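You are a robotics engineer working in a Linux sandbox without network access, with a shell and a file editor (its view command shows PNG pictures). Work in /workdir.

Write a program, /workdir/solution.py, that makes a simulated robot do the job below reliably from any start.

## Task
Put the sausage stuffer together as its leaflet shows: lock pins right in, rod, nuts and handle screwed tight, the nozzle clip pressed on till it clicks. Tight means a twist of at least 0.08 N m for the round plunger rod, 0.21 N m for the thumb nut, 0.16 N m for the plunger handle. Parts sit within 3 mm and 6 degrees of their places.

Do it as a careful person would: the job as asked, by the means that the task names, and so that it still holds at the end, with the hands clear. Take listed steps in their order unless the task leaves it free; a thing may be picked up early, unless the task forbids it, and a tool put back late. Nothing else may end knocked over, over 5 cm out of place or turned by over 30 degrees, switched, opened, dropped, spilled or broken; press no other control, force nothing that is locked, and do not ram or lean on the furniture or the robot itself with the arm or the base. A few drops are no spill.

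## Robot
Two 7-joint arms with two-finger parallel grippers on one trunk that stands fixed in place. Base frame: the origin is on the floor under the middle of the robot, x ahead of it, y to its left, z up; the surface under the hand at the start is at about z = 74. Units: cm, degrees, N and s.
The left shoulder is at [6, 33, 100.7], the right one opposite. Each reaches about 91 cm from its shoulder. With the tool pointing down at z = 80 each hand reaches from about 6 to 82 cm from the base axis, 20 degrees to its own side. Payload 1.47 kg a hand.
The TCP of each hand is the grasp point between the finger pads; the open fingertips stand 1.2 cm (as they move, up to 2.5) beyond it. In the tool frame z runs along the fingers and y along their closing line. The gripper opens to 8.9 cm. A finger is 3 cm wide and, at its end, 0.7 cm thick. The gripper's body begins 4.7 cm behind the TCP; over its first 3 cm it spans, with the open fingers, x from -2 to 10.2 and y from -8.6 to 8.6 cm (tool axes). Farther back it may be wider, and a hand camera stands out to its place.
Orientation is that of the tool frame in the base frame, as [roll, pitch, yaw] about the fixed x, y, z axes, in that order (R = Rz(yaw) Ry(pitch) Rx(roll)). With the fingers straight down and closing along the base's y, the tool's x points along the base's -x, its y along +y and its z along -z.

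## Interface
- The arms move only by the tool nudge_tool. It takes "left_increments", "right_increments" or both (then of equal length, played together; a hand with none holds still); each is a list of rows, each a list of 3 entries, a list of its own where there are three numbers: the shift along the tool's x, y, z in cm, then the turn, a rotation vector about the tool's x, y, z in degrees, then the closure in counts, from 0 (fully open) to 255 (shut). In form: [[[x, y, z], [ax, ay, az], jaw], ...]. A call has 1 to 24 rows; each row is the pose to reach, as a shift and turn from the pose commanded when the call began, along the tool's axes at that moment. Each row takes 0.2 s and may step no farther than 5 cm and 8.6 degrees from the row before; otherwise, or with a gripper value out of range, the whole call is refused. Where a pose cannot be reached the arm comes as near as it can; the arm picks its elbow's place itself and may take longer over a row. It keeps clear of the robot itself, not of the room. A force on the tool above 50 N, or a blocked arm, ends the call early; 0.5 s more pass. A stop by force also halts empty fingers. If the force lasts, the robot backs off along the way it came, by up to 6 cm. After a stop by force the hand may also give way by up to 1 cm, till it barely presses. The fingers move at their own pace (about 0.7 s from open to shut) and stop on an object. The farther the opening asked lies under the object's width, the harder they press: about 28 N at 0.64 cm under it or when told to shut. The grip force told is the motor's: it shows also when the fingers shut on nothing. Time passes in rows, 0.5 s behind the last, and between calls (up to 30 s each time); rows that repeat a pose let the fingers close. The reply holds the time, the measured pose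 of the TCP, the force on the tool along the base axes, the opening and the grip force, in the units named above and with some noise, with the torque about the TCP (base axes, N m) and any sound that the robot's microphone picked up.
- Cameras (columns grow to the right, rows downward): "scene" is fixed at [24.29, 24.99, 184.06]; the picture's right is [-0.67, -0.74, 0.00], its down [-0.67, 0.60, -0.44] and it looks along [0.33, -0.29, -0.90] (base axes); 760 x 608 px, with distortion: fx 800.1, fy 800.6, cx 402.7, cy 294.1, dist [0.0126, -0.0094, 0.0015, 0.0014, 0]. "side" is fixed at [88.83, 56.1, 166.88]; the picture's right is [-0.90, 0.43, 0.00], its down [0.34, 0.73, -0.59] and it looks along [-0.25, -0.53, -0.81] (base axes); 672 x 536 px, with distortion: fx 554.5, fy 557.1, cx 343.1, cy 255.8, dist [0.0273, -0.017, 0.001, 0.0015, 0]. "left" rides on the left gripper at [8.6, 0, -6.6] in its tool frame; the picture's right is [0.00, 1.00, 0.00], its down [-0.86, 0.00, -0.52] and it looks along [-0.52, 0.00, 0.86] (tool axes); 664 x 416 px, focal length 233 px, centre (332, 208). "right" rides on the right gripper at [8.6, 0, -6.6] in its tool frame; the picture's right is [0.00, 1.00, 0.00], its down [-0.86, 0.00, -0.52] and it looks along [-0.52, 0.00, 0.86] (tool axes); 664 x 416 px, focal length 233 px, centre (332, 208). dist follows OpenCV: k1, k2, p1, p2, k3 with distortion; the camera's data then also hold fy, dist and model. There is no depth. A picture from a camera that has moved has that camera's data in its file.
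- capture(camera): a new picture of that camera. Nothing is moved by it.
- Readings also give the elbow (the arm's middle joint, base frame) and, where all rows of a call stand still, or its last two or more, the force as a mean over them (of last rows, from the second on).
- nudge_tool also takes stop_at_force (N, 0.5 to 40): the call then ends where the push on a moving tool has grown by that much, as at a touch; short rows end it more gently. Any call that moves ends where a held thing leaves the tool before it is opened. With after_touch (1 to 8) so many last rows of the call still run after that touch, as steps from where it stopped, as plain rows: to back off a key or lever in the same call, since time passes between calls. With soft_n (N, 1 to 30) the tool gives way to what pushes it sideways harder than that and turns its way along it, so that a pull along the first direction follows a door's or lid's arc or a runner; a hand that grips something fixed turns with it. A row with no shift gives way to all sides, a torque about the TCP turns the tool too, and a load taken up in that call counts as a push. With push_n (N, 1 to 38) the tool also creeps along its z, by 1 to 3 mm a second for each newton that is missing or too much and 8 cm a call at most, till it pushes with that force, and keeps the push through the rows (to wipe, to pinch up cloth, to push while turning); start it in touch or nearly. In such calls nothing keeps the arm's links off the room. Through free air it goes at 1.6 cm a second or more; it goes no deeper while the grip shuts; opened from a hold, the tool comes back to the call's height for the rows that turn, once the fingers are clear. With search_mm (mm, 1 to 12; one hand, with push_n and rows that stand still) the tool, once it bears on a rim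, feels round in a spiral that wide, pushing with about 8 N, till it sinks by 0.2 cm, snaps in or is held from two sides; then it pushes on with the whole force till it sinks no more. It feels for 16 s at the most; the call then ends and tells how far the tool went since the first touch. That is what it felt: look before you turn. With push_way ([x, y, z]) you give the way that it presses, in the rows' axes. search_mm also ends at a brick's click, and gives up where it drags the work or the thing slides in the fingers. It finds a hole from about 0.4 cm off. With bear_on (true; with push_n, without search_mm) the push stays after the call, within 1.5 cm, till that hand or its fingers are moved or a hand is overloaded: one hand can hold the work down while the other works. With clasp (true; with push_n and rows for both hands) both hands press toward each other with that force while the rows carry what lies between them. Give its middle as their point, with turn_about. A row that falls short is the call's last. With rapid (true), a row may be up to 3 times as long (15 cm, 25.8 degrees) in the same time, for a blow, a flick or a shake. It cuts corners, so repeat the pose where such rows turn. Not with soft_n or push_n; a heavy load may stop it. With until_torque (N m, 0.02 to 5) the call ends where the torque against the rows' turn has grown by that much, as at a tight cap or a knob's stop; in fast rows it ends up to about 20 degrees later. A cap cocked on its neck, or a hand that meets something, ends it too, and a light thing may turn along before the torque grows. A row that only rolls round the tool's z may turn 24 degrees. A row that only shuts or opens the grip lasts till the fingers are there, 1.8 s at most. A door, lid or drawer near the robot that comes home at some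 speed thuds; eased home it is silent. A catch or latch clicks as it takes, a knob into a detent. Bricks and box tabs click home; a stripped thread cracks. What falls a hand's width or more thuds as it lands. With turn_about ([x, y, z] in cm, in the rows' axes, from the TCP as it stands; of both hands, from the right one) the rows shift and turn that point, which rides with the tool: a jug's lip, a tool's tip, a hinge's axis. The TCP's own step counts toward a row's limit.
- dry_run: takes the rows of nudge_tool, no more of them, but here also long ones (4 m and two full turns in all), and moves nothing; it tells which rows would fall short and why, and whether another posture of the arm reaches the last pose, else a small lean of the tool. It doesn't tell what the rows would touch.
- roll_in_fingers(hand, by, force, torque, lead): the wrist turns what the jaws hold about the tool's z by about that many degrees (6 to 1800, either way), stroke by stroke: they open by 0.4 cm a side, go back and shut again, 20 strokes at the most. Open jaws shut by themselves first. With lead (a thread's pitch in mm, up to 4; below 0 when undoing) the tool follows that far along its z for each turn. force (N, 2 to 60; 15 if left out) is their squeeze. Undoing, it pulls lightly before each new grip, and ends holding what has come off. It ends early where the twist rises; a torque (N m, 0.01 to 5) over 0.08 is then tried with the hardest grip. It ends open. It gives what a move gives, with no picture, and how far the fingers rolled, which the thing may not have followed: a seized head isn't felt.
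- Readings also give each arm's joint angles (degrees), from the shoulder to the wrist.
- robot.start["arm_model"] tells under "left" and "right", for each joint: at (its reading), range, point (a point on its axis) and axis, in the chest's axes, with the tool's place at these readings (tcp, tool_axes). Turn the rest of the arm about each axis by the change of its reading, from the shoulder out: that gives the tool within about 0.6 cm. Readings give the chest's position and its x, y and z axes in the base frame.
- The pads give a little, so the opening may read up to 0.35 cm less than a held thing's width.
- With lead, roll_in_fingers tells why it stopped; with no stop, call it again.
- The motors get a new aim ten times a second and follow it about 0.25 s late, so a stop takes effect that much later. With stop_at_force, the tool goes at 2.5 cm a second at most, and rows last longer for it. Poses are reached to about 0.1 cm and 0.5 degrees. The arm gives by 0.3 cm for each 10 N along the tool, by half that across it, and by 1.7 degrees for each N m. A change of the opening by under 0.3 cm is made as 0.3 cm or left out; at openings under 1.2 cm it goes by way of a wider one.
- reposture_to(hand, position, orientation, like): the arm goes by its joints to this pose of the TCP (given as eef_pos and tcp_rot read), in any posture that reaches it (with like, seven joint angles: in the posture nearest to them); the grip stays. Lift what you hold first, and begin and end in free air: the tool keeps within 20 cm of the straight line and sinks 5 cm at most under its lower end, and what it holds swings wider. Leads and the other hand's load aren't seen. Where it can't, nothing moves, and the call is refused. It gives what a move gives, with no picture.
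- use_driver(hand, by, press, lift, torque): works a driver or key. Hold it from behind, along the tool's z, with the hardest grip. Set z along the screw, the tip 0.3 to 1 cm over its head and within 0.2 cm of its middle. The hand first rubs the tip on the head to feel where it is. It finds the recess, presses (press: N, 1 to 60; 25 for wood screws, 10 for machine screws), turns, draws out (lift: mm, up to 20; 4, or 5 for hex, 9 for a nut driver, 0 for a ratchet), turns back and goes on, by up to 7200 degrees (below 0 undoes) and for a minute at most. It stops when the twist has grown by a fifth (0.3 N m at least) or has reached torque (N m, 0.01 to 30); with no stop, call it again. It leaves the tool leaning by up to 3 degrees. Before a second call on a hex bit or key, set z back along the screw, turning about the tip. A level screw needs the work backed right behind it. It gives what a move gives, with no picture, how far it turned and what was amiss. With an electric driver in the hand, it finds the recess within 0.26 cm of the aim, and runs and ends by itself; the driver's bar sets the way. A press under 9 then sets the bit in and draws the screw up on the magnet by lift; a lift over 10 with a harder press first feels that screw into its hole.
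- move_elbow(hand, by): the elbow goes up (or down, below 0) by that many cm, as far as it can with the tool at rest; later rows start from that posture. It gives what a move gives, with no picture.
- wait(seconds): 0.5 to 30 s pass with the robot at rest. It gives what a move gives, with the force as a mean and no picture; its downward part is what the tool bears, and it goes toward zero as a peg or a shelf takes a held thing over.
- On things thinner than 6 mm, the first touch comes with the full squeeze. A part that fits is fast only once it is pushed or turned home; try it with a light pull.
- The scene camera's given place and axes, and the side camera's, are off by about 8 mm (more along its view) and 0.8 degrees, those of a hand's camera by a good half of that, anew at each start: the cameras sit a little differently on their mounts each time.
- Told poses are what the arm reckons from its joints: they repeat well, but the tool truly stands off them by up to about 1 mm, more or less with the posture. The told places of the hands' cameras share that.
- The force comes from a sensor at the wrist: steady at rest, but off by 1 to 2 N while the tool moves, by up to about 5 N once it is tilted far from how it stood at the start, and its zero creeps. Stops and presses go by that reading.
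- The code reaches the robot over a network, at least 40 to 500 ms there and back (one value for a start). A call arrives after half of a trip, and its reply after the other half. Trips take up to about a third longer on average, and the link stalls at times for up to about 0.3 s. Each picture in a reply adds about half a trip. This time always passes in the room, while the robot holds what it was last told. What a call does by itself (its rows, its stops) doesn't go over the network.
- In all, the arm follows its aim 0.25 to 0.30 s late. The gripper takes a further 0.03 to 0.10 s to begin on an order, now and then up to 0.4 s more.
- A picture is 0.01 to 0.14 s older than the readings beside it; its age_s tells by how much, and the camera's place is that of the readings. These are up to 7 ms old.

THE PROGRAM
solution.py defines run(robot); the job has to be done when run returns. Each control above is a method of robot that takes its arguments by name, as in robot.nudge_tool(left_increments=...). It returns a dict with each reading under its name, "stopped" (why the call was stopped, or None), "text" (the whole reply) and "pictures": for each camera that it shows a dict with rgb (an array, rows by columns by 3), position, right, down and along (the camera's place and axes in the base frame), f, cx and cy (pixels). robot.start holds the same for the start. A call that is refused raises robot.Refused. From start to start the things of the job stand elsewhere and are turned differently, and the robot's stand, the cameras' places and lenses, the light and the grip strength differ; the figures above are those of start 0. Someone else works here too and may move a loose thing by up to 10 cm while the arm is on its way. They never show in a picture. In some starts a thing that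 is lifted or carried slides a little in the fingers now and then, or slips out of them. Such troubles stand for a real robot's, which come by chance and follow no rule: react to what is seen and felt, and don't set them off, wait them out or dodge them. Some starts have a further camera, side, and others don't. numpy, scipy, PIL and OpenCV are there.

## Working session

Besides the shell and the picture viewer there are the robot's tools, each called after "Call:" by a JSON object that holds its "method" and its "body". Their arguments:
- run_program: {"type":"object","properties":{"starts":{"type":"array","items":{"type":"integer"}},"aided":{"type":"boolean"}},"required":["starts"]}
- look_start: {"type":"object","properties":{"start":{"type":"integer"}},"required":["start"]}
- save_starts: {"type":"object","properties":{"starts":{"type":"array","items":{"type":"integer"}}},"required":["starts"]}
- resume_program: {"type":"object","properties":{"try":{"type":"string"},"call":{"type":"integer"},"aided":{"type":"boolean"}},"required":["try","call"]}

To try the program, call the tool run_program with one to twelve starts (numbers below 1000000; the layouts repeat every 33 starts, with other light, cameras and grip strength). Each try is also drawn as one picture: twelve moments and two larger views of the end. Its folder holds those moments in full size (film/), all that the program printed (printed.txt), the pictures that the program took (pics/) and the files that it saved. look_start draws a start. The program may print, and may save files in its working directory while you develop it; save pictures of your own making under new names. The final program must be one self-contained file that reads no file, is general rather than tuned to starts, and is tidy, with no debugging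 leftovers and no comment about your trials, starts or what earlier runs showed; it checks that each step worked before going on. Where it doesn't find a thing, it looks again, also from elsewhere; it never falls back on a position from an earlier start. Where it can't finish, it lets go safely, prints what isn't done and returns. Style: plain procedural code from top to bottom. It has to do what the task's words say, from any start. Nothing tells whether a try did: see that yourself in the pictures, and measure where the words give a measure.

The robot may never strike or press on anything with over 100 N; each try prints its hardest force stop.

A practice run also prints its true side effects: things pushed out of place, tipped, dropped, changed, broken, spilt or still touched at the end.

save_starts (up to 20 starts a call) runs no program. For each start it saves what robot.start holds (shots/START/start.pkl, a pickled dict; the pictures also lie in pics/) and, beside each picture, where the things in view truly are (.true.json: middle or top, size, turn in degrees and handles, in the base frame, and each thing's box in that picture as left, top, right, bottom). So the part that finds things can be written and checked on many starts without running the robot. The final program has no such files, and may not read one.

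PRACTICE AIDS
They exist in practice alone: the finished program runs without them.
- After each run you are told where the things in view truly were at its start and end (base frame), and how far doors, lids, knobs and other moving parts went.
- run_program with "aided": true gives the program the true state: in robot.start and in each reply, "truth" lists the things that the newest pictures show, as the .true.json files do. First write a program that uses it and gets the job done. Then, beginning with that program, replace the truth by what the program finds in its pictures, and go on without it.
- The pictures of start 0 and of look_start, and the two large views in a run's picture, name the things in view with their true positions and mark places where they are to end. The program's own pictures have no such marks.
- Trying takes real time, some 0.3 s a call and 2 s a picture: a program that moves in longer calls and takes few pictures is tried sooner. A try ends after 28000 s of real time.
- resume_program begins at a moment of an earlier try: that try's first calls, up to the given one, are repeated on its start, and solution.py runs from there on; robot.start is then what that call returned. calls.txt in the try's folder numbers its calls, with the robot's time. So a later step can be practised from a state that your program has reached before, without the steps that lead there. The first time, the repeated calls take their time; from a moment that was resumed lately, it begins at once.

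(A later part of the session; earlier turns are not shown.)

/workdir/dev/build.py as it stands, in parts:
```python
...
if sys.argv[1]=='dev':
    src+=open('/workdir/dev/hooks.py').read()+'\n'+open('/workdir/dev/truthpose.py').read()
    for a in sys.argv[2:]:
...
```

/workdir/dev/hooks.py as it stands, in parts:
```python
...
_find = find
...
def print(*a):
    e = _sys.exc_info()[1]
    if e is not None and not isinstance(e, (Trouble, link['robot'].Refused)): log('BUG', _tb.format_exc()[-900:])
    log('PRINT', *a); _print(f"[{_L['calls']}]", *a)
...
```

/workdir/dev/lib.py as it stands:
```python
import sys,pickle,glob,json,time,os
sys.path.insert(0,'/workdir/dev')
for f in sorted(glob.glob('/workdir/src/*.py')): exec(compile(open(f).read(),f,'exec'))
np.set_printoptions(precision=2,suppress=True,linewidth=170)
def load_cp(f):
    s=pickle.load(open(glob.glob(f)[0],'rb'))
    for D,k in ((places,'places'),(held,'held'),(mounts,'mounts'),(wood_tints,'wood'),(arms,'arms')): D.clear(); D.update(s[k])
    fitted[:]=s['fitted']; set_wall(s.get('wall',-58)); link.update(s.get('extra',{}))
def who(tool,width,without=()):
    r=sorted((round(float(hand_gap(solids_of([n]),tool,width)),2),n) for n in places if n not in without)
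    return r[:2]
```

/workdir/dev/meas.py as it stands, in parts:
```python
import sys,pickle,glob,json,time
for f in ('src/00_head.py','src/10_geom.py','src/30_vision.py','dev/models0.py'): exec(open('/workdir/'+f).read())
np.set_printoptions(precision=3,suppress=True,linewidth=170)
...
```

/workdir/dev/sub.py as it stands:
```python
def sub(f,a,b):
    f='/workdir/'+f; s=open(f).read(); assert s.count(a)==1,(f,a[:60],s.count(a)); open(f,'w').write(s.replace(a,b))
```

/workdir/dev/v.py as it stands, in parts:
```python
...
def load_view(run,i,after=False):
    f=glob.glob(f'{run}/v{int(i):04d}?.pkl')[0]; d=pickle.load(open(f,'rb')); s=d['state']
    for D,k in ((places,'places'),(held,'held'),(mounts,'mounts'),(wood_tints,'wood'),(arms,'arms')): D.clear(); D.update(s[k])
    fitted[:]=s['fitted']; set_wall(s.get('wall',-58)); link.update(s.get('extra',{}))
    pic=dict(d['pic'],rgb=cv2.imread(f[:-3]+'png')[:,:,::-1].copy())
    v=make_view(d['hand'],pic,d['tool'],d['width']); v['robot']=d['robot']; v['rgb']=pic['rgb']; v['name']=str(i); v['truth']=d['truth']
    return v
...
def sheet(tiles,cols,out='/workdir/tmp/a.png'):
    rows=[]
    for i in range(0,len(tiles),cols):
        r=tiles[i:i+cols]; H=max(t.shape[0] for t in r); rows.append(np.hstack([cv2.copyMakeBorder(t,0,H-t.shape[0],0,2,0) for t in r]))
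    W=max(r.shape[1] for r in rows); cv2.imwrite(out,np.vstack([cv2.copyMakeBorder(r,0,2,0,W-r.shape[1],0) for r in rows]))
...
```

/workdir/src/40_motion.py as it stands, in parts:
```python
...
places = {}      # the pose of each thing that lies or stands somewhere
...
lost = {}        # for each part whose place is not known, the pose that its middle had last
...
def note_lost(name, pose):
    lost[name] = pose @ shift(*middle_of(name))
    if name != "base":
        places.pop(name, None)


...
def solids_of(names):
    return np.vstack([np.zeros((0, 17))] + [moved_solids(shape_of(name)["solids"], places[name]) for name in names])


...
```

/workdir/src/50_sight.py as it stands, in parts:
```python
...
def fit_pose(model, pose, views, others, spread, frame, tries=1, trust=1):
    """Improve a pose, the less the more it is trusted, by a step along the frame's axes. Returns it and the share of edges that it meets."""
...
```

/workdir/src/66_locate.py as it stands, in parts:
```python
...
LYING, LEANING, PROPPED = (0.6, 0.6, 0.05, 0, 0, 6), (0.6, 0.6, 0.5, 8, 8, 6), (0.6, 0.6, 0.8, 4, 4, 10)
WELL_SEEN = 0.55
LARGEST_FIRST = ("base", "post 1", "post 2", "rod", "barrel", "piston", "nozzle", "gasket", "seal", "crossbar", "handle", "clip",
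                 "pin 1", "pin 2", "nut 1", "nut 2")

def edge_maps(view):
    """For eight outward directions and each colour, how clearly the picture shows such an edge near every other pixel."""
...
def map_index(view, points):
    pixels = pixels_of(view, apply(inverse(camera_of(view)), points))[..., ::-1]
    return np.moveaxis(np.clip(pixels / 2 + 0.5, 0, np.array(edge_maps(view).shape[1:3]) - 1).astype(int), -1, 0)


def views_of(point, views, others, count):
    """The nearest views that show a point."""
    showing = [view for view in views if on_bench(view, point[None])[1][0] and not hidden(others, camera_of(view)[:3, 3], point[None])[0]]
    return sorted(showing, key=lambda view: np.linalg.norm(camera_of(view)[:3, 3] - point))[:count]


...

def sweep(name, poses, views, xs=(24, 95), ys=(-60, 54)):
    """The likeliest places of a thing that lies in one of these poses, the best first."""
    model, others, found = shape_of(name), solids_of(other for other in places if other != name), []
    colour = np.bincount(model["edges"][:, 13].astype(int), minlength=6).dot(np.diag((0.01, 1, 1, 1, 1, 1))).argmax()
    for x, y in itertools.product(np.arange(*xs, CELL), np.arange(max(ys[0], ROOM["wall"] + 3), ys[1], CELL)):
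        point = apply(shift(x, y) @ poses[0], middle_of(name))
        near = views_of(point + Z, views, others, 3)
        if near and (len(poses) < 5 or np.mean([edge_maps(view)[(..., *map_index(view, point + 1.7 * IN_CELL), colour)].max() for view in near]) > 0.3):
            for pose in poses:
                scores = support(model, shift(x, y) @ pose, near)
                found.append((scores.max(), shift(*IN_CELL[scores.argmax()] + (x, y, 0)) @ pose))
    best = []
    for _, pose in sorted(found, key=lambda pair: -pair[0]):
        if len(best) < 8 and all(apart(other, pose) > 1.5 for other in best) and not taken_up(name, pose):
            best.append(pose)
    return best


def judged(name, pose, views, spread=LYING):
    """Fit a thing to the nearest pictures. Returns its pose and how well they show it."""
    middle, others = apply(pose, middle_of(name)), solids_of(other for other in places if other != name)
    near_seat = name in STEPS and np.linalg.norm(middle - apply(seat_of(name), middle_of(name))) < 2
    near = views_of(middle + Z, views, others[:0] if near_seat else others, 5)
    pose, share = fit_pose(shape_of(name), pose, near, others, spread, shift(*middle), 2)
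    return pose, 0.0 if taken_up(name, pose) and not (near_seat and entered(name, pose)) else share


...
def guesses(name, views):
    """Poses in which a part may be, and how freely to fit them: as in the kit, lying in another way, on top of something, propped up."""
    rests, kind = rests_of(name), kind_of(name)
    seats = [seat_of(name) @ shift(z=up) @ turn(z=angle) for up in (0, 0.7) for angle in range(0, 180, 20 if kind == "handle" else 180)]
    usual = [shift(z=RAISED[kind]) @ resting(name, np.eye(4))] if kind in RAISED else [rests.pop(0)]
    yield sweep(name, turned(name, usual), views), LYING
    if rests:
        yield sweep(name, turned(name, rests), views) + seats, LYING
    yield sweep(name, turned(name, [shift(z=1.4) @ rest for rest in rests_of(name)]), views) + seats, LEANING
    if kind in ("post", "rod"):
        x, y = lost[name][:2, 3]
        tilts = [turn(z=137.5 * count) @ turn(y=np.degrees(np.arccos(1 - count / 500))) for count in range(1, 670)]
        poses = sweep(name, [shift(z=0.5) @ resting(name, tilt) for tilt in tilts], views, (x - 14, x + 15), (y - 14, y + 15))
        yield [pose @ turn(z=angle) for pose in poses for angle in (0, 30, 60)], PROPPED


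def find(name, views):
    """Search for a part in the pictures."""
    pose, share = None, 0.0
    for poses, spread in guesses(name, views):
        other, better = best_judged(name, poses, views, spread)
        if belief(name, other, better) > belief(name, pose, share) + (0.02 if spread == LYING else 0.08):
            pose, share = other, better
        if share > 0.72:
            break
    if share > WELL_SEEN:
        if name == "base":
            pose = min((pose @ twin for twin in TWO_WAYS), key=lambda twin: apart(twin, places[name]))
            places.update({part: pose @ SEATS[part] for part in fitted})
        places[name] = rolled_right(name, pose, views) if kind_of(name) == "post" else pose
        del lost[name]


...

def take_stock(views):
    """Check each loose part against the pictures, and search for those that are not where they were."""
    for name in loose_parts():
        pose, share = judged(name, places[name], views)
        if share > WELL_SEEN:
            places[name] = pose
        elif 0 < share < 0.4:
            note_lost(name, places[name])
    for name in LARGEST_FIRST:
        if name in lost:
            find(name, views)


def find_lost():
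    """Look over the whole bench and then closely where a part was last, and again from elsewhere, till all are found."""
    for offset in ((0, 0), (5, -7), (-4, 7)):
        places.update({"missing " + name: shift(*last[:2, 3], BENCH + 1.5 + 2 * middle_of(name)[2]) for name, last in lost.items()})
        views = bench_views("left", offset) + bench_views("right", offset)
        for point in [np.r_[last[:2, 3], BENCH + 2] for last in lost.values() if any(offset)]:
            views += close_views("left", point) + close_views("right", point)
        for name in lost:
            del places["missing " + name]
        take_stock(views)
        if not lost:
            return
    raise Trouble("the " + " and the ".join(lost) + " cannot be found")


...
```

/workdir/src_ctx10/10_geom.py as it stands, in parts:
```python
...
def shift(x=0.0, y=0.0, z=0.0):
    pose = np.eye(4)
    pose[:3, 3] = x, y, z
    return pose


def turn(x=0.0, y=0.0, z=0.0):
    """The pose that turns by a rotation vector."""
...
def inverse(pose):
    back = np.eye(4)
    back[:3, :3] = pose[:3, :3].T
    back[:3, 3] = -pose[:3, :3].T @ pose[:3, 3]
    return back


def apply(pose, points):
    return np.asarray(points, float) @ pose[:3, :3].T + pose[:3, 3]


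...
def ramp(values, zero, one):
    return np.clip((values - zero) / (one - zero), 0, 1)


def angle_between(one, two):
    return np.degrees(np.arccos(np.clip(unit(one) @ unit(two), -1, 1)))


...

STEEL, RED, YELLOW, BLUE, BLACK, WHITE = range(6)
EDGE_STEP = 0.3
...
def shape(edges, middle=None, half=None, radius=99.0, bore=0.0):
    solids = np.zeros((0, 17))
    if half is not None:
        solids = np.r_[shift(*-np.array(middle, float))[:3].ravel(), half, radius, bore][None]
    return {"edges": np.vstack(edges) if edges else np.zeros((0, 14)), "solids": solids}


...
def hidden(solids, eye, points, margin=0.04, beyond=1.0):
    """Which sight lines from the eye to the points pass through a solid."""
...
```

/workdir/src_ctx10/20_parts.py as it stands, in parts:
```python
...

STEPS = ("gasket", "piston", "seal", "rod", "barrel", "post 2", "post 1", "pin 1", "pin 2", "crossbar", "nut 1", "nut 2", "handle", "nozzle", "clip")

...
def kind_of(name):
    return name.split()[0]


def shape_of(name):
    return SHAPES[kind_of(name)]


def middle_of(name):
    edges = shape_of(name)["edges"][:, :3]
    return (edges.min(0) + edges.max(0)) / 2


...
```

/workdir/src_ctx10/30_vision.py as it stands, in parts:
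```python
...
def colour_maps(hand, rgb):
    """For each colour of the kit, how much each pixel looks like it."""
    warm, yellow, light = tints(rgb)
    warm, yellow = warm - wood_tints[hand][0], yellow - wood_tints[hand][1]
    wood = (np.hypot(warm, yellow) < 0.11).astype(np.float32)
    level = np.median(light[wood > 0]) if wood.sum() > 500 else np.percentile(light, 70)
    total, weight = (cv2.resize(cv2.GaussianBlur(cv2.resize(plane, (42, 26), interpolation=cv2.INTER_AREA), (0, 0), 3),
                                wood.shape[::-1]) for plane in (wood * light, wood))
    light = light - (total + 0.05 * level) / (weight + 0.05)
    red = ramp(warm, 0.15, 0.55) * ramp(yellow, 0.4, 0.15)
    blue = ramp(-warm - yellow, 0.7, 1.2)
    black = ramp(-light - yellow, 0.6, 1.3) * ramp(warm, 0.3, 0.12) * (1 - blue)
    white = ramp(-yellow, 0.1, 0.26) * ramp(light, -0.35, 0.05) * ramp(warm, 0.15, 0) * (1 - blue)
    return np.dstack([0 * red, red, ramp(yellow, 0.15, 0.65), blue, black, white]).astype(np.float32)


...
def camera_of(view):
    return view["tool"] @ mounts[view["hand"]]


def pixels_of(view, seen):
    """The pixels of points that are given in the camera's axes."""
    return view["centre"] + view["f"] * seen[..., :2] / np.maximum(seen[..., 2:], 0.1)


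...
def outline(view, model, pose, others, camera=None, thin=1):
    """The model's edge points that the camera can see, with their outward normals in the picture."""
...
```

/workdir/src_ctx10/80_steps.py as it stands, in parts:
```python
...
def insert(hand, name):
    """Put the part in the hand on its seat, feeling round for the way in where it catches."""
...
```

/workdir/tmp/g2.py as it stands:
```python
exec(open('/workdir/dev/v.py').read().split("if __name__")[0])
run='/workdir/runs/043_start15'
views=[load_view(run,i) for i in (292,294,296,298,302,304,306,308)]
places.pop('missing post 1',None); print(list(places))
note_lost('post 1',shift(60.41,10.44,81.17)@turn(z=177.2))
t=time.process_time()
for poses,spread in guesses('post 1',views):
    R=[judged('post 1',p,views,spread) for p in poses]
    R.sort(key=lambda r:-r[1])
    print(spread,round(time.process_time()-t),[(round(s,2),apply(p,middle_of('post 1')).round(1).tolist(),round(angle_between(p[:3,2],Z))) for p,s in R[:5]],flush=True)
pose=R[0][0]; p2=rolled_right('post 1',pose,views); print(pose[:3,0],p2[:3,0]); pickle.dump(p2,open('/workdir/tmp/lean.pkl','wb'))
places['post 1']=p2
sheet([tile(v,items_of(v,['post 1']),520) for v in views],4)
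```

View /workdir/tmp/a.png

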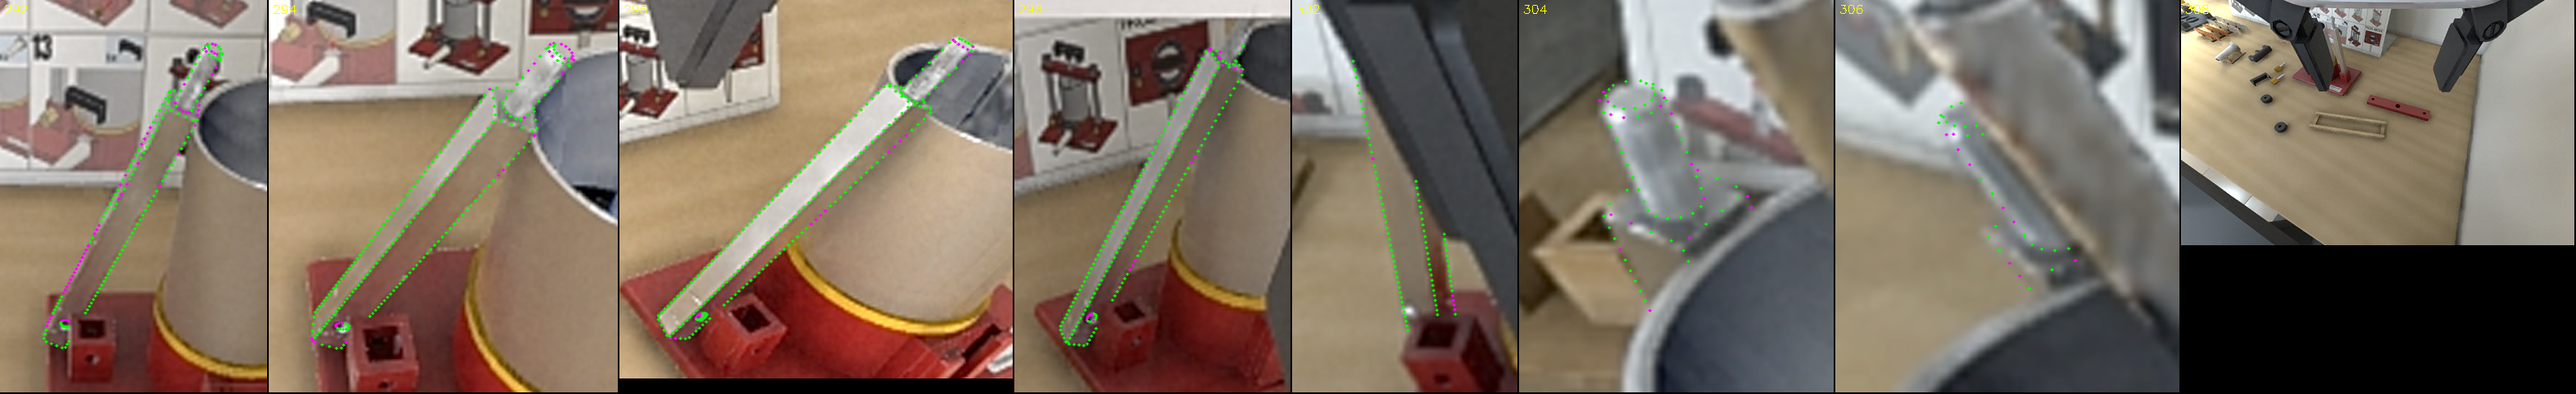

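```bash
cd /workdir; cat > tmp/e.py <<'E'
exec(open('/workdir/dev/sub.py').read())
f='src/66_locate.py'
sub(f,'''def views_of(point, views, others, count):''','''def blank_known(view):
    """Take the edges that known things account for out of a picture's maps."""
    known = np.zeros(edge_maps(view).shape[1:3], np.uint8)
    for name, pose in places.items():
        if name not in lost and ("base" not in lost or name not in fitted):
            edge = outline(view, shape_of(name), pose, solids_of(other for other in places if other != name))
            known[tuple(map_index(view, apply(pose, edge["points"])))] = 1
    view["maps"][:, cv2.dilate(known, np.ones((5, 5))) > 0] = 0


def views_of(point, views, others, count):''')
sub(f,'''            note_lost(name, places[name])
    for name in LARGEST_FIRST:''','''            note_lost(name, places[name])
    for view in views if lost else ():
        blank_known(view)
    for name in LARGEST_FIRST:''')
E
python3 tmp/e.py; sed -i 's/^t=time.process_time()$/t=time.process_time(); [blank_known(v) for v in views]/' tmp/g2.py; time python3 tmp/g2.py; grep -l "LOST post\|LOST rod" runs/0[34]*/log.txt
```

```text
['leaflet 1', 'leaflet 2', 'rack', 'nozzle', 'handle', 'clip', 'pin 1', 'pin 2', 'rails', 'cradle', 'crossbar', 'nut 1', 'nut 2', 'base', 'gasket', 'piston', 'seal', 'rod', 'barrel', 'post 2']
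(0.6, 0.6, 0.05, 0, 0, 6) 14 [(np.float64(0.37), [54.3, 55.8, 84.3], 0), (np.float64(0.35), [54.1, 55.8, 84.3], 0), (np.float64(0.35), [54.1, 55.7, 84.3], 0), (np.float64(0.32), [53.8, 55.5, 84.3], 0), (np.float64(0.24), [50.8, 54.8, 84.3], 0)]
(0.6, 0.6, 0.05, 0, 0, 6) 32 [(np.float64(0.58), [47.2, -17.0, 74.7], 90), (np.float64(0.37), [60.6, 9.2, 85.8], 0), (np.float64(0.37), [60.7, 9.3, 85.1], 0), (0.0, [47.3, -17.2, 74.7], 90), (0.0, [47.3, -17.2, 74.7], 90)]
(0.6, 0.6, 0.5, 8, 8, 6) 54 [(np.float64(0.59), [43.7, -18.0, 75.2], 94), (np.float64(0.55), [42.9, -15.7, 75.5], 94), (np.float64(0.55), [43.4, -17.1, 76.0], 90), (np.float64(0.51), [47.0, -15.2, 76.6], 90), (np.float64(0.51), [42.9, -15.6, 75.1], 90)]
(0.6, 0.6, 0.8, 4, 4, 10) 102 [(np.float64(0.58), [76.6, -0.2, 81.2], 39), (np.float64(0.56), [75.0, 14.4, 81.5], 46), (np.float64(0.55), [76.2, -0.6, 82.0], 35), (np.float64(0.54), [76.1, 16.6, 81.6], 47), (np.float64(0.54), [76.5, -0.2, 81.3], 38)]
[-0.37 -0.8  -0.47] [ 0.72 -0.57  0.41]
runs/037_start2/log.txt
runs/038_start15/log.txt
runs/041_start1/log.txt
runs/041_start11/log.txt
runs/041_start15/log.txt
runs/041_start32/log.txt
runs/042_start17/log.txt
runs/043_start15/log.txt
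real	1m43.135s
user	1m42.880s
sys	0m0.366s
```

```bash
cd /workdir; for r in 037_start2 038_start15 041_start1 041_start11 041_start15 041_start32 042_start17; do echo == $r; sed -n '/LOST \(post\|rod\)/,$p' runs/$r/log.txt | grep "LOST\|judged \(post\|rod\)\|find \(post\|rod\)" | cut -c1-170 | head -8; done; echo; grep -h "judged" runs/04[23]*/log.txt | awk '{print $4,$NF}' | sort -k1,1 -k2n | awk '{a[$1]=a[$1]" "$2} END{for(k in a) print k, substr(a[k],1,150)}'
```

```text
== 037_start2
[181 336s] LOST rod 58.41 6.18 85.76 | -0.1 0.4 56.6 [('round plunger rod', [57.8, 6.2, 93.2], 9.0, 0, [86.9, 99.6])]
[206 388s] judged rod 76.71 37.77 74.76 | 0.1 0.1 0.0 0.51
[206 388s] judged rod 54.43 -17.29 74.67 | -0.0 90.0 -94.2 0.84
[206 388s] find rod 54.43 -17.29 74.67 | -0.0 90.0 -94.2 cpu 19
== 038_start15
[193 421s] LOST rod 73.54 30.53 74.76 | -0.0 -0.0 0.1 [('round plunger rod', [73.5, 30.5, 81.1], -90.0, 0, [74.8, 87.5])]
[214 464s] judged rod 73.53 30.50 74.81 | -0.0 -0.0 -0.0 0.81
[214 464s] find rod 73.53 30.50 74.81 | -0.0 -0.0 -0.0 cpu 4
[224 491s] LOST rod 35.61 30.90 92.54 | -1.8 -0.1 86.8 [('round plunger rod', [73.5, 30.5, 85.6], -90.0, 0, [79.3, 92.0])]
[243 530s] judged rod 35.73 30.65 74.80 | 0.0 -0.0 0.0 0.74
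[243 530s] find rod 35.73 30.65 74.80 | 0.0 -0.0 0.0 cpu 4
[805 1555s] LOST handle 60.16 2.81 97.48 | -1.9 0.2 153.2 [('plunger handle', [60.1, 2.9, 97.9], 35.0, 0, [96.3, 99.5])]
[873 1699s] LOST base 60.24 2.80 74.00 | -0.0 -0.0 0.4 [('stuffer base', [58.6, 3.5, 77.7], -80.0, 0, [74.0, 81.4])]
== 041_start1
[345 625s] LOST post 2 55.01 15.88 106.10 | 0.7 -0.2 -91.0 [('square post', [72.8, 38.3, 84.3], -97.0, 0, [74.8, 93.9]), ('square post', [71.5, 28.4, 84.9], -97.0, 0, [75
[366 663s] LOST pin 1 49.95 19.78 74.87 | 0.0 0.0 -14.7 [('lock pin', [49.7, 20.5, 74.8], -74.0, 90, [74.0, 75.6]), ('lock pin', [36.0, 6.0, 74.8], -118.0, 90, [74.0, 75.
[366 663s] judged post 2 69.85 36.50 74.80 | -0.0 0.0 117.0 0.46
[366 663s] judged post 2 54.82 17.77 74.70 | -93.3 90.0 0.0 0.82
[366 663s] find post 2 54.82 17.77 74.70 | -93.3 90.0 0.0 cpu 48
[503 945s] LOST crossbar 63.41 -21.41 82.20 | 0.3 -0.7 7.0 [('red crossbar', [63.1, -21.6, 76.7], 97.0, 0, [76.0, 77.4])]
[631 1196s] LOST nut 2 55.54 10.19 100.40 | 0.1 0.2 -33.6 [('thumb nut', [48.2, 27.1, 76.9], -83.0, 0, [76.0, 77.8]), ('thumb nut', [59.9, 11.8, 94.3], 154.0, 0, [93.4, 9
[848 1881s] LOST nut 2 36.33 2.92 76.30 | 179.9 -3.7 179.9 [('thumb nut', [36.0, 3.0, 74.9], 108.0, 180, [74.0, 75.8]), ('thumb nut', [59.9, 11.8, 94.3], 154.0, 0, [93.4,
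== 041_start11
[168 322s] LOST rod 73.47 30.55 74.83 | -0.0 -0.0 0.1 [('round plunger rod', [73.5, 30.5, 81.1], -90.0, 0, [74.8, 87.5])]
[189 360s] judged rod 73.43 30.55 74.79 | -0.0 -0.0 -0.0 0.80
[189 360s] find rod 73.43 30.55 74.79 | -0.0 -0.0 -0.0 cpu 4
[633 1186s] LOST handle 39.81 2.94 97.78 | -87.1 26.0 -142.2 [('plunger handle', [40.7, 1.6, 98.0], 30.0, 87, [93.1, 102.9])]
[639 1194s] LOST handle 39.85 2.95 97.84 | -87.1 26.0 -142.3 [('plunger handle', [40.7, 1.6, 98.0], 30.0, 87, [93.1, 102.9])]
[645 1224s] LOST handle 39.86 2.94 97.84 | -87.0 26.0 -142.3 [('plunger handle', [40.7, 1.6, 98.0], 30.0, 87, [93.1, 102.9])]
[651 1260s] LOST handle 39.86 2.94 97.84 | -87.0 26.0 -142.3 [('plunger handle', [40.7, 1.6, 98.0], 30.0, 87, [93.1, 102.9])]
[657 1298s] LOST handle 39.86 2.94 97.84 | -87.0 25.9 -142.3 [('plunger handle', [40.7, 1.5, 98.0], 30.0, 87, [93.1, 102.9])]
== 041_start15
[247 537s] LOST rod 59.48 1.81 85.37 | -2.8 -0.2 -138.2 [('round plunger rod', [59.6, 2.4, 93.8], 37.0, 3, [87.4, 100.1])]
[272 600s] judged rod 53.32 1.04 74.80 | 0.0 -0.0 0.0 0.47
[272 600s] judged rod 77.20 -3.87 74.73 | -81.6 90.0 0.0 0.60
[272 600s] judged rod 77.28 2.43 75.58 | 171.2 88.3 -109.6 0.65
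[272 600s] find rod 77.20 -3.87 74.73 | -81.6 90.0 0.0 cpu 43
== 041_start32
[190 502s] LOST rod 73.43 25.21 74.78 | 0.0 -0.0 1.8 [('round plunger rod', [74.6, 23.3, 81.1], -89.0, 0, [74.8, 87.5])]
[190 502s] judged rod 74.69 23.36 74.75 | -0.0 -0.0 -0.0 0.71
[190 502s] judged rod 77.18 34.53 74.68 | -89.7 90.0 0.0 0.41
[190 502s] judged rod 78.92 43.38 74.95 | 1.0 85.3 95.7 0.46
[190 502s] find rod 74.69 23.36 74.75 | -0.0 -0.0 -0.0 cpu 50
== 042_start17
[177 389s] LOST rod 54.40 28.81 94.53 | 1.2 0.6 -131.6 [('round plunger rod', [73.5, 25.5, 85.6], -90.0, 0, [79.3, 92.0])]
[198 427s] judged rod 74.81 31.94 74.80 | -0.0 0.0 -0.0 0.60
[198 427s] judged rod 52.81 24.44 74.73 | 167.6 90.0 0.0 0.74
[198 427s] find rod 52.81 24.44 74.73 | 167.6 90.0 0.0 cpu 26
[202 464s] judged rod 41.69 21.41 74.73 | -12.8 90.0 0.0 0.71

crossbar  0.90 0.93 0.94 0.94 0.95 0.95 0.95 0.95 0.96 0.96 0.97 0.97 0.98 0.98 0.98 0.98 0.99 0.99 0.99 0.99 0.99 0.99 0.99 0.99 0.99
clip  0.42 0.48 0.52 0.58 0.59 0.60 0.60 0.62 0.64 0.65 0.66 0.69 0.69 0.70 0.74 0.77 0.78 0.78 0.80 0.80 0.81 0.82 0.83 0.83 0.84 0.84 0.84 0.85 0.85 0.85
rod  0.60 0.71 0.74
barrel  0.34 0.36 0.45 0.67 0.67 0.69 0.71 0.71 0.72 0.73 0.73 0.74 0.74 0.76 0.76 0.77 0.77 0.77 0.77 0.77 0.78 0.79 0.79 0.79 0.79 0.80 0.80 0.80 0.80 0.80
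nut  0.25 0.82 0.90 0.90 0.90 0.91 0.91 0.91 0.91 0.91 0.92 0.92 0.92 0.92 0.92 0.92 0.93 0.93 0.93 0.93 0.93 0.93 0.93 0.93 0.93 0.93 0.93 0.93 0.93 0.93
base  0.36 0.40 0.68 0.68 0.74 0.76 0.78 0.79 0.79 0.79 0.79 0.80 0.81 0.81 0.81 0.82 0.82 0.82 0.83 0.83 0.83 0.83 0.83 0.83 0.83 0.83 0.84 0.85 0.86
piston  0.35 0.40 0.40 0.45 0.65 0.65 0.68 0.69 0.69 0.70 0.71 0.72 0.72 0.73 0.73 0.75 0.75 0.75 0.75 0.76 0.76 0.76 0.76 0.76 0.77 0.77 0.78 0.78 0.78 0.79
gasket  0.79 0.80 0.81 0.81 0.81 0.81 0.82 0.82 0.82 0.82 0.82 0.82 0.82 0.83 0.83 0.83 0.83 0.84 0.84 0.84 0.84 0.84 0.84 0.89
leaflet  0.62 0.67 0.67 0.68 0.68 0.68 0.70 0.71 0.71 0.71 0.72 0.73 0.73 0.73 0.73 0.73 0.76 0.76 0.76 0.77 0.77 0.78 0.78 0.78 0.79 0.79 0.79 0.79 0.79 0.80
pin  0.26 0.32 0.32 0.38 0.39 0.40 0.41 0.41 0.41 0.42 0.43 0.46 0.48 0.50 0.51 0.52 0.52 0.53 0.69 0.71 0.73 0.76 0.81 0.82 0.82 0.83 0.83 0.84 0.85 0.86
full_rack  0.72 0.75 0.75 0.76 0.76 0.77 0.77 0.77 0.78 0.80 0.80 0.81 0.81 0.81 0.81 0.82 0.82 0.82 0.82 0.83 0.83 0.84 0.84 0.85
seal  0.77 0.77 0.78 0.78 0.78 0.78 0.79 0.79 0.80 0.80 0.80 0.80 0.80 0.80 0.80 0.80 0.81 0.81 0.81 0.81 0.81 0.82 0.82 0.82 0.82 0.84
post  0.39 0.47 0.50 0.51 0.55 0.58 0.58 0.59 0.60 0.60 0.67 0.88
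nozzle  0.31 0.31 0.32 0.34 0.35 0.36 0.67 0.68 0.69 0.69 0.70 0.70 0.71 0.71 0.71 0.71 0.72 0.73 0.73 0.74 0.74 0.74 0.74 0.75 0.77 0.77 0.78 0.79 0.79 0.79
handle  0.29 0.30 0.31 0.32 0.33 0.33 0.35 0.35 0.37 0.37 0.39 0.40 0.41 0.41 0.42 0.42 0.43 0.46 0.46 0.47 0.47 0.47 0.49 0.49 0.51 0.53 0.55 0.57 0.57 0.59
```

```bash
cd /workdir; cat > tmp/e.py <<'E'
exec(open('/workdir/dev/sub.py').read())
f='src/66_locate.py'
sub(f,'''    """Take the edges that known things account for out of a picture's maps."""
    known = np.zeros(edge_maps(view).shape[1:3], np.uint8)
''','''    """Take the leaflets' drawings and the edges that known things account for out of a picture's maps."""
    rows, columns = 2 * np.indices(edge_maps(view).shape[1:3])
    rays = np.c_[(np.c_[columns.ravel(), rows.ravel()] - view["centre"]) / view["f"], np.ones(rows.size)]
    boards = solids_of(name for name in places if kind_of(name) == "leaflet")
    known = hidden(boards, camera_of(view)[:3, 3], apply(camera_of(view), 150 * rays)).reshape(rows.shape).astype(np.uint8)
''')
sub(f,'''def find(name, views):
    """Search for a part in the pictures."""''','''def find(name, views, wanted):
    """Search for a part, which the pictures have to show as well as is wanted."""''')
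sub(f,'''    if share > WELL_SEEN:
        if name == "base":''','''    if share > wanted:
        if name == "base":''')
sub(f,'def take_stock(views):','def take_stock(views, wanted=WELL_SEEN):')
sub(f,'            find(name, views)','            find(name, views, wanted)')
sub(f,'''    for offset in ((0, 0), (5, -7), (-4, 7)):
        places.update({"missing''','''    for offset, wanted in zip(OFFSETS, (0.68, 0.62, WELL_SEEN)):
        places.update({"missing''')
sub(f,'''            del places["missing " + name]
        take_stock(views)''','''            del places["missing " + name]
        take_stock(views, wanted)''')
sub(f,'''    for offset in ((0, 0), (5, -7), (-4, 7)):
        places.clear()''','''    for offset in OFFSETS:
        places.clear()''')
sub(f,'''WELL_SEEN = 0.55
''','''WELL_SEEN = 0.55
OFFSETS = ((0, 0), (5, -7), (-4, 7))      # of the cameras, for the first look over the bench and for further ones
''')
sub('dev/hooks.py','''def find(name, views):
    t = _time.process_time(); _find(name, views);''','''def find(name, views, *a):
    t = _time.process_time(); _find(name, views, *a);''')
E
python3 tmp/e.py; cat > tmp/g2.py <<'E'
exec(open('/workdir/dev/v.py').read().split("if __name__")[0])
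cases={'a':('043_start15',308,'post 1',shift(60.41,10.44,81.17)@turn(z=177.2)),'b':('037_start2',206,'rod',shift(58.41,6.18,85.76)),'c':('041_start1',366,'post 2',shift(55,15.9,106)@turn(z=-91)),
'd':('041_start15',272,'rod',shift(59.5,1.8,85.4)),'e':('042_start17',198,'rod',shift(54.4,28.8,94.5))}
for c in sys.argv[1]:
    r,last,name,was=cases[c]; run='/workdir/runs/'+r
    ids=sorted(i for i in (int(os.path.basename(f)[1:5]) for f in glob.glob(run+'/v*.pkl')) if last-19<i<=last)
    views=[load_view(run,i) for i in ids]; lost.clear()
    for n in list(places):
        if n.startswith('missing'): del places[n]
    note_lost(name,was)
    print(r,ids,{(t['name'],tuple(t['centre']),t['tilt']) for v in views for t in v['truth'] or [] if kind_of(name) in t['name']})
    t=time.process_time(); [blank_known(v) for v in views]
    for poses,spread in guesses(name,views):
        R=[judged(name,p,views,spread) for p in poses]
        order_=sorted(range(len(R)),key=lambda i:-R[i][1])
        print(' ',round(time.process_time()-t),[(i,round(float(R[i][1]),2),apply(R[i][0],middle_of(name)).round(1).tolist(),round(angle_between(R[i][0][:3,2],Z))) for i in order_[:3]],flush=True)
        if R[order_[0]][1]>0.72: break
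E
export OMP_NUM_THREADS=1 OPENBLAS_NUM_THREADS=1; (python3 tmp/g2.py ab > tmp/o1 2>&1 & python3 tmp/g2.py cde > tmp/o2 2>&1; wait); cat tmp/o1 tmp/o2
```

```text
043_start15 [292, 294, 296, 298, 302, 304, 306, 308] {('square post', (60.2, -6.5, 85.0), 0), ('square post', (61.5, 8.8, 84.7), 20)}
  7 [(5, 0.37, [54.3, 55.8, 84.3], 0), (1, 0.35, [54.1, 55.8, 84.3], 0), (2, 0.35, [54.1, 55.7, 84.3], 0)]
  25 [(2, 0.58, [47.2, -17.0, 74.7], 90), (9, 0.37, [60.6, 9.2, 85.8], 0), (8, 0.37, [60.7, 9.3, 85.1], 0)]
  42 [(3, 0.59, [43.7, -18.0, 75.2], 94), (5, 0.55, [42.9, -15.7, 75.5], 94), (6, 0.55, [43.4, -17.1, 76.0], 90)]
  70 [(19, 0.49, [52.5, 0.1, 77.6], 99), (18, 0.47, [52.6, 0.2, 77.3], 99), (22, 0.45, [52.7, 2.6, 77.3], 99)]
037_start2 [190, 192, 194, 196, 200, 202, 204, 206] {('round plunger rod', (63.1, 12.6, 76.2), 90)}
  3 [(3, 0.32, [53.8, 52.3, 81.1], 0), (6, 0.29, [57.2, 52.2, 81.1], 0), (0, 0.28, [22.3, -19.8, 81.1], 0)]
  8 [(8, 0.24, [57.9, 6.2, 91.1], 0), (9, 0.24, [58.3, 6.1, 91.8], 0), (0, 0.0, [54.6, -14.8, 74.7], 90)]
  15 [(4, 0.53, [48.7, -23.4, 76.3], 90), (5, 0.48, [48.7, -23.4, 76.3], 89), (8, 0.29, [58.1, 6.2, 90.4], 3)]
  63 [(3, 0.48, [54.3, -9.9, 77.1], 56), (4, 0.48, [54.4, -10.0, 76.9], 62), (5, 0.48, [54.4, -10.0, 77.0], 61)]
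041_start1 [350, 352, 354, 356, 360, 362, 364, 366] {('square post', (72.8, 38.3, 84.3), 0), ('square post', (54.3, 27.3, 74.7), 90)}
  6 [(0, 0.32, [93.6, -41.2, 84.3], 0), (3, 0.31, [93.6, -41.2, 84.3], 0), (6, 0.26, [41.2, -18.7, 84.3], 0)]
  21 [(1, 0.82, [54.3, 27.3, 74.7], 90), (0, 0.78, [54.3, 27.3, 74.7], 90), (5, 0.67, [47.8, -16.3, 74.7], 90)]
041_start15 [256, 258, 260, 262, 266, 268, 270, 272] {('round plunger rod', (77.6, 2.4, 74.7), 90)}
  4 [(1, 0.4, [53.9, 55.3, 81.2], 0), (2, 0.4, [57.7, 55.6, 81.2], 0), (5, 0.35, [52.4, 50.6, 81.1], 0)]
  9 [(6, 0.39, [92.1, -48.8, 74.7], 90), (7, 0.37, [92.4, -48.4, 74.7], 90), (8, 0.27, [59.4, 2.4, 91.2], 0)]
  16 [(3, 0.58, [42.1, -12.6, 75.4], 91), (0, 0.57, [44.4, -20.7, 75.4], 90), (1, 0.54, [46.0, -12.8, 75.2], 88)]
  63 [(17, 0.58, [46.3, -13.7, 75.2], 85), (15, 0.58, [46.3, -13.7, 75.2], 85), (0, 0.53, [45.7, -11.6, 75.3], 90)]
042_start17 [182, 184, 186, 188, 192, 194, 196, 198] {('round plunger rod', (46.6, 23.0, 74.7), 90)}
  3 [(1, 0.42, [22.4, 19.9, 81.1], 0), (4, 0.42, [22.2, 17.2, 81.2], 0), (5, 0.4, [53.8, 49.0, 81.1], 0)]
  9 [(0, 0.74, [46.6, 23.1, 74.7], 90), (2, 0.66, [47.7, 23.3, 74.7], 90), (1, 0.65, [46.8, 23.1, 74.7], 90)]
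```

```bash
cd /workdir; cat > tmp/g4.py <<'E'
exec(open('/workdir/dev/v.py').read().split("if __name__")[0])
cases=[('043_start15',308,(61.5,8.8,84.7),11),('037_start2',206,(63.1,12.6,76.2),9),('041_start1',366,(54.3,27.3,74.7),11),('041_start15',272,(77.6,2.4,74.7),9),('042_start17',198,(46.6,23,74.7),9),('037_start2',206,(49,-19,74.7),13)]
T=[]
for r,last,p,size in cases:
    run='/workdir/runs/'+r
    ids=sorted(i for i in (int(os.path.basename(f)[1:5]) for f in glob.glob(run+'/v*.pkl')) if last-19<i<=last)
    views=[load_view(run,i) for i in ids]; p=np.array(p)
    for v in views_of(p+Z,views,solids_of([]),3):
        s=apply(inverse(camera_of(v)),p); c=pixels_of(v,s); h=size*v['f']/s[2]; k=300/(2*h)
        im=cv2.warpAffine(v['rgb'][:,:,::-1],np.array([[k,0,(h-c[0])*k],[0,k,(h-c[1])*k]]),(300,300),flags=cv2.INTER_CUBIC)[::-1,::-1]
        T.append((255*(im/255.*min(2.5,215/np.percentile(im,98))).clip(0,1)**0.9).astype(np.uint8))
sheet(T,6)
E
python3 tmp/g4.py
```

```text
(no output)
```

View /workdir/tmp/a.png

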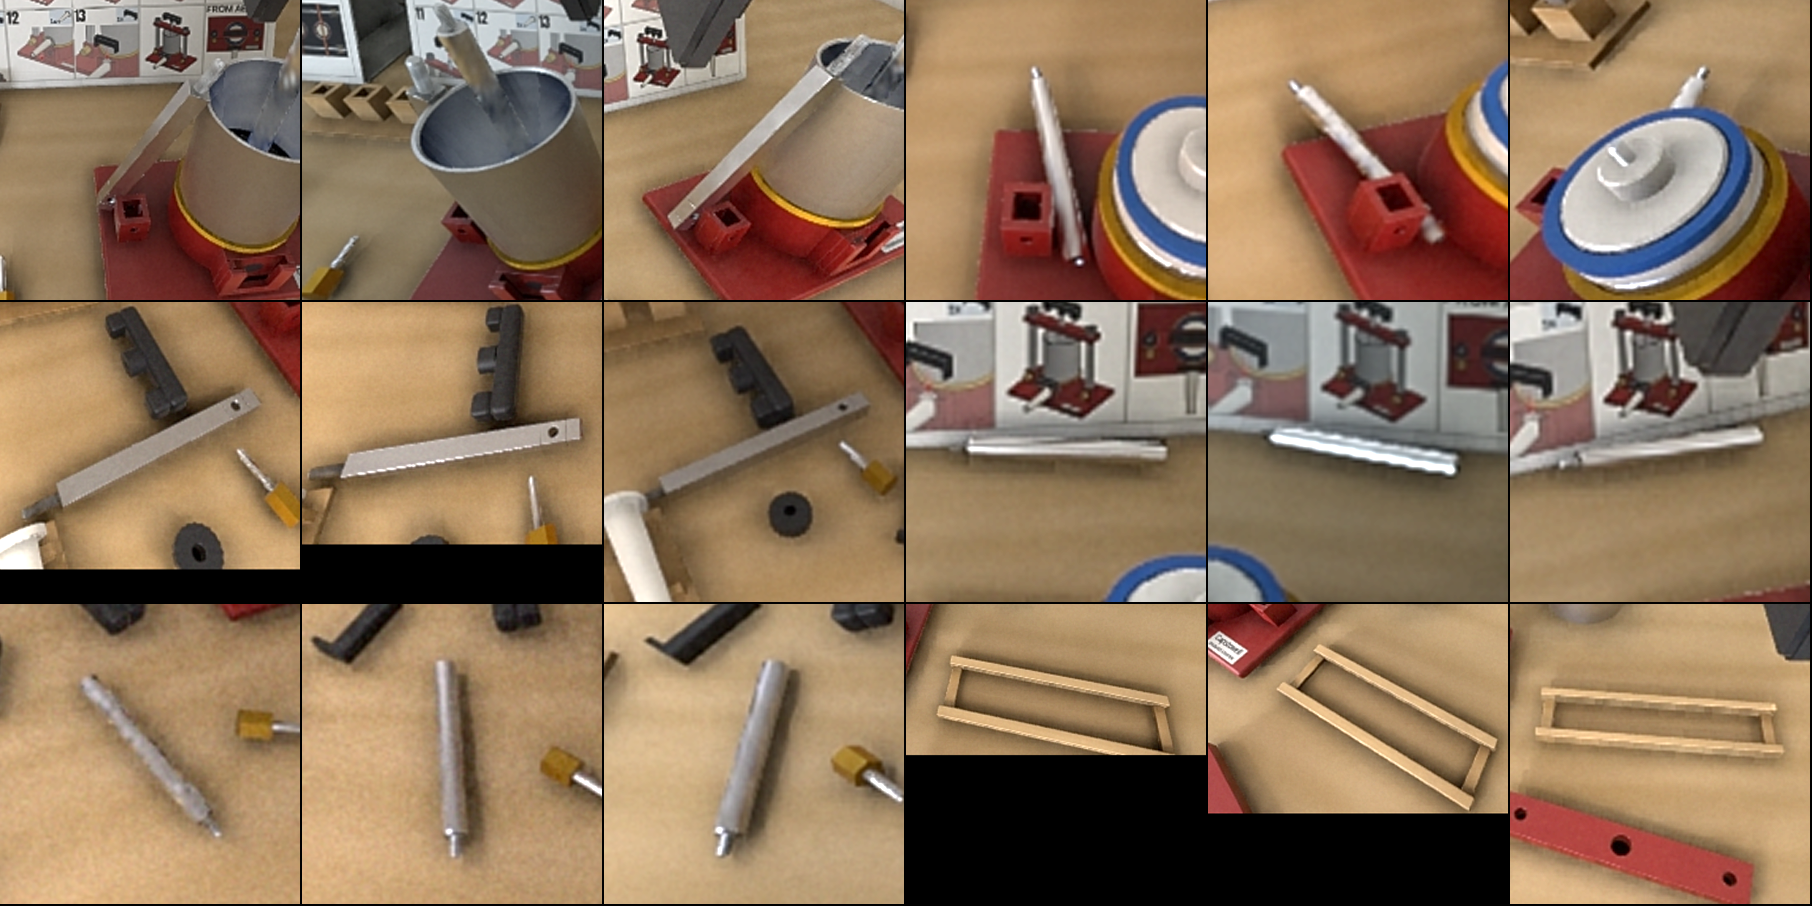

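```bash
cd /workdir; cat > tmp/e.py <<'E'
exec(open('/workdir/dev/sub.py').read())
sub('src/10_geom.py','STEEL, RED, YELLOW, BLUE, BLACK, WHITE = range(6)','STEEL, RED, YELLOW, BLUE, BLACK, WHITE, GREY = range(7)')
sub('src/30_vision.py','''    white = ramp(-yellow, 0.1, 0.26) * ramp(light, -0.35, 0.05) * ramp(warm, 0.15, 0) * (1 - blue)
    return np.dstack([0 * red, red, ramp(yellow, 0.15, 0.65), blue, black, white]).astype(np.float32)''',
'''    grey = ramp(-yellow, 0.1, 0.26) * ramp(warm, 0.15, 0) * (1 - blue)
    white = grey * ramp(light, -0.35, 0.05)
    return np.dstack([0 * red, red, ramp(yellow, 0.15, 0.65), blue, black, white, grey * (1 - black)]).astype(np.float32)''')
f='src/66_locate.py'
sub(f,'''def sweep(name, poses''','''def looks_of(name, pose):
    """Upright steel mirrors the bench, but a post or rod that has fallen mirrors the ceiling and looks grey."""
    model = shape_of(name)
    fallen = kind_of(name) in LONG and abs(pose[2, 2]) < 0.99
    return dict(model, edges=np.insert(model["edges"][:, :13], 13, GREY, axis=1)) if fallen else model


def sweep(name, poses''')
sub(f,'''    model, others, found = shape_of(name), solids_of(other for other in places if other != name), []
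    colour = np.bincount(model["edges"][:, 13].astype(int), minlength=6).dot(np.diag((0.01, 1, 1, 1, 1, 1))).argmax()''',
'''    model, others, found = looks_of(name, poses[0]), solids_of(other for other in places if other != name), []
    colour = np.bincount(model["edges"][:, 13].astype(int), np.where(model["edges"][:, 13] == STEEL, 0.01, 1)).argmax()''')
sub(f,'''    pose, share = fit_pose(shape_of(name), pose, near, others, spread, shift(*middle), 2)''','''    pose, share = fit_pose(looks_of(name, pose), pose, near, others, spread, shift(*middle), 2)''')
sub(f,'''    if kind in ("post", "rod"):
        x, y = lost''','''    if kind in LONG:
        x, y = lost''')
sub(f,'for count in range(1, 670)]','for count in range(6, 670)]')
sub('src/20_parts.py','''STEPS = (''','''LONG = ("post", "rod")
STEPS = (''')
E
python3 tmp/e.py; sed -i 's/\[blank_known(v) for v in views\]/[blank_known(v) for v in views if len(sys.argv)>2]/' tmp/g2.py; export OMP_NUM_THREADS=1 OPENBLAS_NUM_THREADS=1; (python3 tmp/g2.py abcde > tmp/o1 2>&1 & python3 tmp/g2.py abd blank > tmp/o2 2>&1; wait); cat tmp/o1; echo; cat tmp/o2; grep -n '"post", "rod"' src/*.py | cut -c1-140
```

```text
043_start15 [292, 294, 296, 298, 302, 304, 306, 308] {('square post', (61.5, 8.8, 84.7), 20), ('square post', (60.2, -6.5, 85.0), 0)}
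  15 [(7, 0.5, [62.5, -5.6, 84.3], 0), (5, 0.43, [62.5, -6.2, 84.3], 0), (1, 0.38, [62.5, -5.4, 84.3], 0)]
  43 [(4, 0.38, [77.6, 37.7, 83.5], 0), (7, 0.38, [77.9, 37.7, 83.5], 0), (1, 0.38, [77.7, 37.7, 83.5], 0)]
  78 [(4, 0.59, [79.3, 15.8, 75.3], 92), (1, 0.55, [79.1, 15.8, 75.4], 92), (9, 0.38, [60.9, 9.4, 85.4], 7)]
  162 [(22, 0.49, [79.0, 15.8, 75.5], 95), (6, 0.49, [77.2, 16.0, 77.8], 65), (17, 0.48, [78.5, 15.1, 76.0], 107)]
037_start2 [190, 192, 194, 196, 200, 202, 204, 206] {('round plunger rod', (63.1, 12.6, 76.2), 90)}
  3 [(0, 0.5, [76.7, 37.7, 81.1], 0), (3, 0.5, [76.5, 40.3, 81.1], 0), (1, 0.44, [76.3, 36.3, 81.1], 0)]
  11 [(7, 0.35, [58.4, 12.6, 80.3], 0), (8, 0.24, [57.9, 6.2, 91.1], 0), (9, 0.24, [58.3, 6.1, 91.8], 0)]
  22 [(0, 0.6, [63.1, 12.7, 75.9], 89), (1, 0.6, [63.1, 12.7, 75.9], 89), (3, 0.58, [63.0, 12.6, 76.1], 86)]
  84 [(2, 0.62, [62.9, 12.6, 75.9], 87), (0, 0.62, [62.9, 12.6, 75.9], 87), (1, 0.61, [62.9, 12.6, 75.9], 87)]
041_start1 [350, 352, 354, 356, 360, 362, 364, 366] {('square post', (72.8, 38.3, 84.3), 0), ('square post', (54.3, 27.3, 74.7), 90)}
  13 [(2, 0.46, [69.9, 36.5, 84.3], 0), (7, 0.37, [75.0, 37.8, 84.3], 0), (6, 0.35, [74.4, 40.4, 84.3], 0)]
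  33 [(1, 0.71, [54.3, 27.3, 74.7], 90), (0, 0.67, [54.3, 27.3, 74.7], 90), (2, 0.58, [54.3, 27.1, 74.7], 90)]
  58 [(2, 0.78, [54.4, 27.3, 74.7], 90), (3, 0.77, [54.4, 27.3, 74.7], 90), (0, 0.62, [54.5, 29.9, 74.9], 89)]
041_start15 [256, 258, 260, 262, 266, 268, 270, 272] {('round plunger rod', (77.6, 2.4, 74.7), 90)}
  3 [(5, 0.59, [74.3, 37.0, 81.2], 0), (0, 0.53, [76.8, 37.7, 81.2], 0), (7, 0.48, [75.1, 25.9, 81.1], 0)]
  13 [(7, 0.54, [78.1, 2.2, 74.7], 90), (5, 0.53, [78.2, 2.4, 74.7], 90), (2, 0.53, [78.1, 2.2, 74.7], 90)]
  23 [(1, 0.55, [77.6, 2.6, 75.4], 92), (0, 0.55, [77.5, 2.5, 75.4], 90), (2, 0.52, [78.4, 8.7, 75.4], 92)]
  104 [(17, 0.48, [75.3, 12.8, 79.1], 47), (15, 0.44, [75.0, 12.6, 79.4], 47), (5, 0.43, [75.5, 3.1, 77.6], 59)]
042_start17 [182, 184, 186, 188, 192, 194, 196, 198] {('round plunger rod', (46.6, 23.0, 74.7), 90)}
  5 [(4, 0.64, [75.1, 31.9, 81.2], 0), (0, 0.6, [75.6, 31.9, 81.1], 0), (6, 0.55, [74.5, 21.4, 81.2], 0)]
  17 [(2, 0.69, [46.6, 23.0, 74.7], 90), (0, 0.69, [46.6, 23.0, 74.7], 90), (4, 0.57, [77.6, 33.3, 80.4], 0)]
  30 [(2, 0.71, [46.6, 22.9, 74.9], 90), (7, 0.59, [77.6, 33.2, 81.4], 9), (0, 0.58, [47.7, 23.1, 74.9], 89)]
  109 [(2, 0.72, [46.6, 22.9, 74.9], 90), (0, 0.71, [46.6, 22.9, 74.9], 90), (1, 0.71, [46.6, 22.9, 74.9], 90)]

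043_start15 [292, 294, 296, 298, 302, 304, 306, 308] {('square post', (61.5, 8.8, 84.7), 20), ('square post', (60.2, -6.5, 85.0), 0)}
  9 [(5, 0.37, [54.3, 55.8, 84.3], 0), (1, 0.35, [54.1, 55.8, 84.3], 0), (2, 0.35, [54.1, 55.7, 84.3], 0)]
  18 [(9, 0.37, [60.6, 9.2, 85.8], 0), (8, 0.37, [60.7, 9.3, 85.1], 0), (0, 0.35, [90.1, -49.6, 74.7], 90)]
  31 [(9, 0.38, [60.9, 9.4, 85.4], 7), (8, 0.37, [60.9, 9.3, 85.2], 7), (6, 0.34, [90.4, -49.2, 75.1], 90)]
  47 [(19, 0.48, [61.6, 9.2, 83.6], 20), (18, 0.47, [61.6, 9.2, 83.6], 20), (20, 0.4, [62.5, 8.4, 84.2], 18)]
037_start2 [190, 192, 194, 196, 200, 202, 204, 206] {('round plunger rod', (63.1, 12.6, 76.2), 90)}
  5 [(3, 0.32, [53.8, 52.3, 81.1], 0), (6, 0.29, [57.2, 52.2, 81.1], 0), (0, 0.28, [22.3, -19.8, 81.1], 0)]
  9 [(2, 0.35, [58.4, 12.6, 80.3], 0), (1, 0.27, [93.3, -48.7, 74.7], 90), (0, 0.26, [93.6, -48.6, 74.7], 90)]
  14 [(0, 0.6, [63.1, 12.7, 75.9], 89), (1, 0.59, [63.1, 12.7, 75.9], 89), (3, 0.58, [63.0, 12.6, 76.1], 86)]
  34 [(2, 0.62, [62.9, 12.6, 75.9], 87), (0, 0.62, [62.9, 12.6, 75.9], 87), (1, 0.61, [62.9, 12.6, 75.9], 87)]
041_start15 [256, 258, 260, 262, 266, 268, 270, 272] {('round plunger rod', (77.6, 2.4, 74.7), 90)}
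  5 [(1, 0.4, [53.9, 55.3, 81.2], 0), (2, 0.4, [57.7, 55.6, 81.2], 0), (5, 0.35, [52.4, 50.6, 81.1], 0)]
  9 [(1, 0.54, [78.2, 2.4, 74.7], 90), (0, 0.51, [78.0, 1.2, 74.7], 90), (6, 0.5, [78.0, 1.2, 74.7], 90)]
  14 [(3, 0.39, [29.7, -47.7, 76.0], 90), (4, 0.32, [88.0, -49.0, 74.7], 90), (9, 0.31, [59.8, 2.7, 92.2], 4)]
  35 [(5, 0.48, [77.2, 1.0, 75.6], 87), (3, 0.48, [77.2, 1.0, 75.6], 86), (4, 0.46, [77.0, 0.9, 75.7], 85)]
src/20_parts.py:81:LONG = ("post", "rod")
src/60_grasp.py:83:    return 4.5 if kind_of(name) in ("post", "rod") else 2.0
src/70_handling.py:235:    movable = [other for other in loose_parts() if other != name and kind_of(other) not in ("post", "rod")]
```

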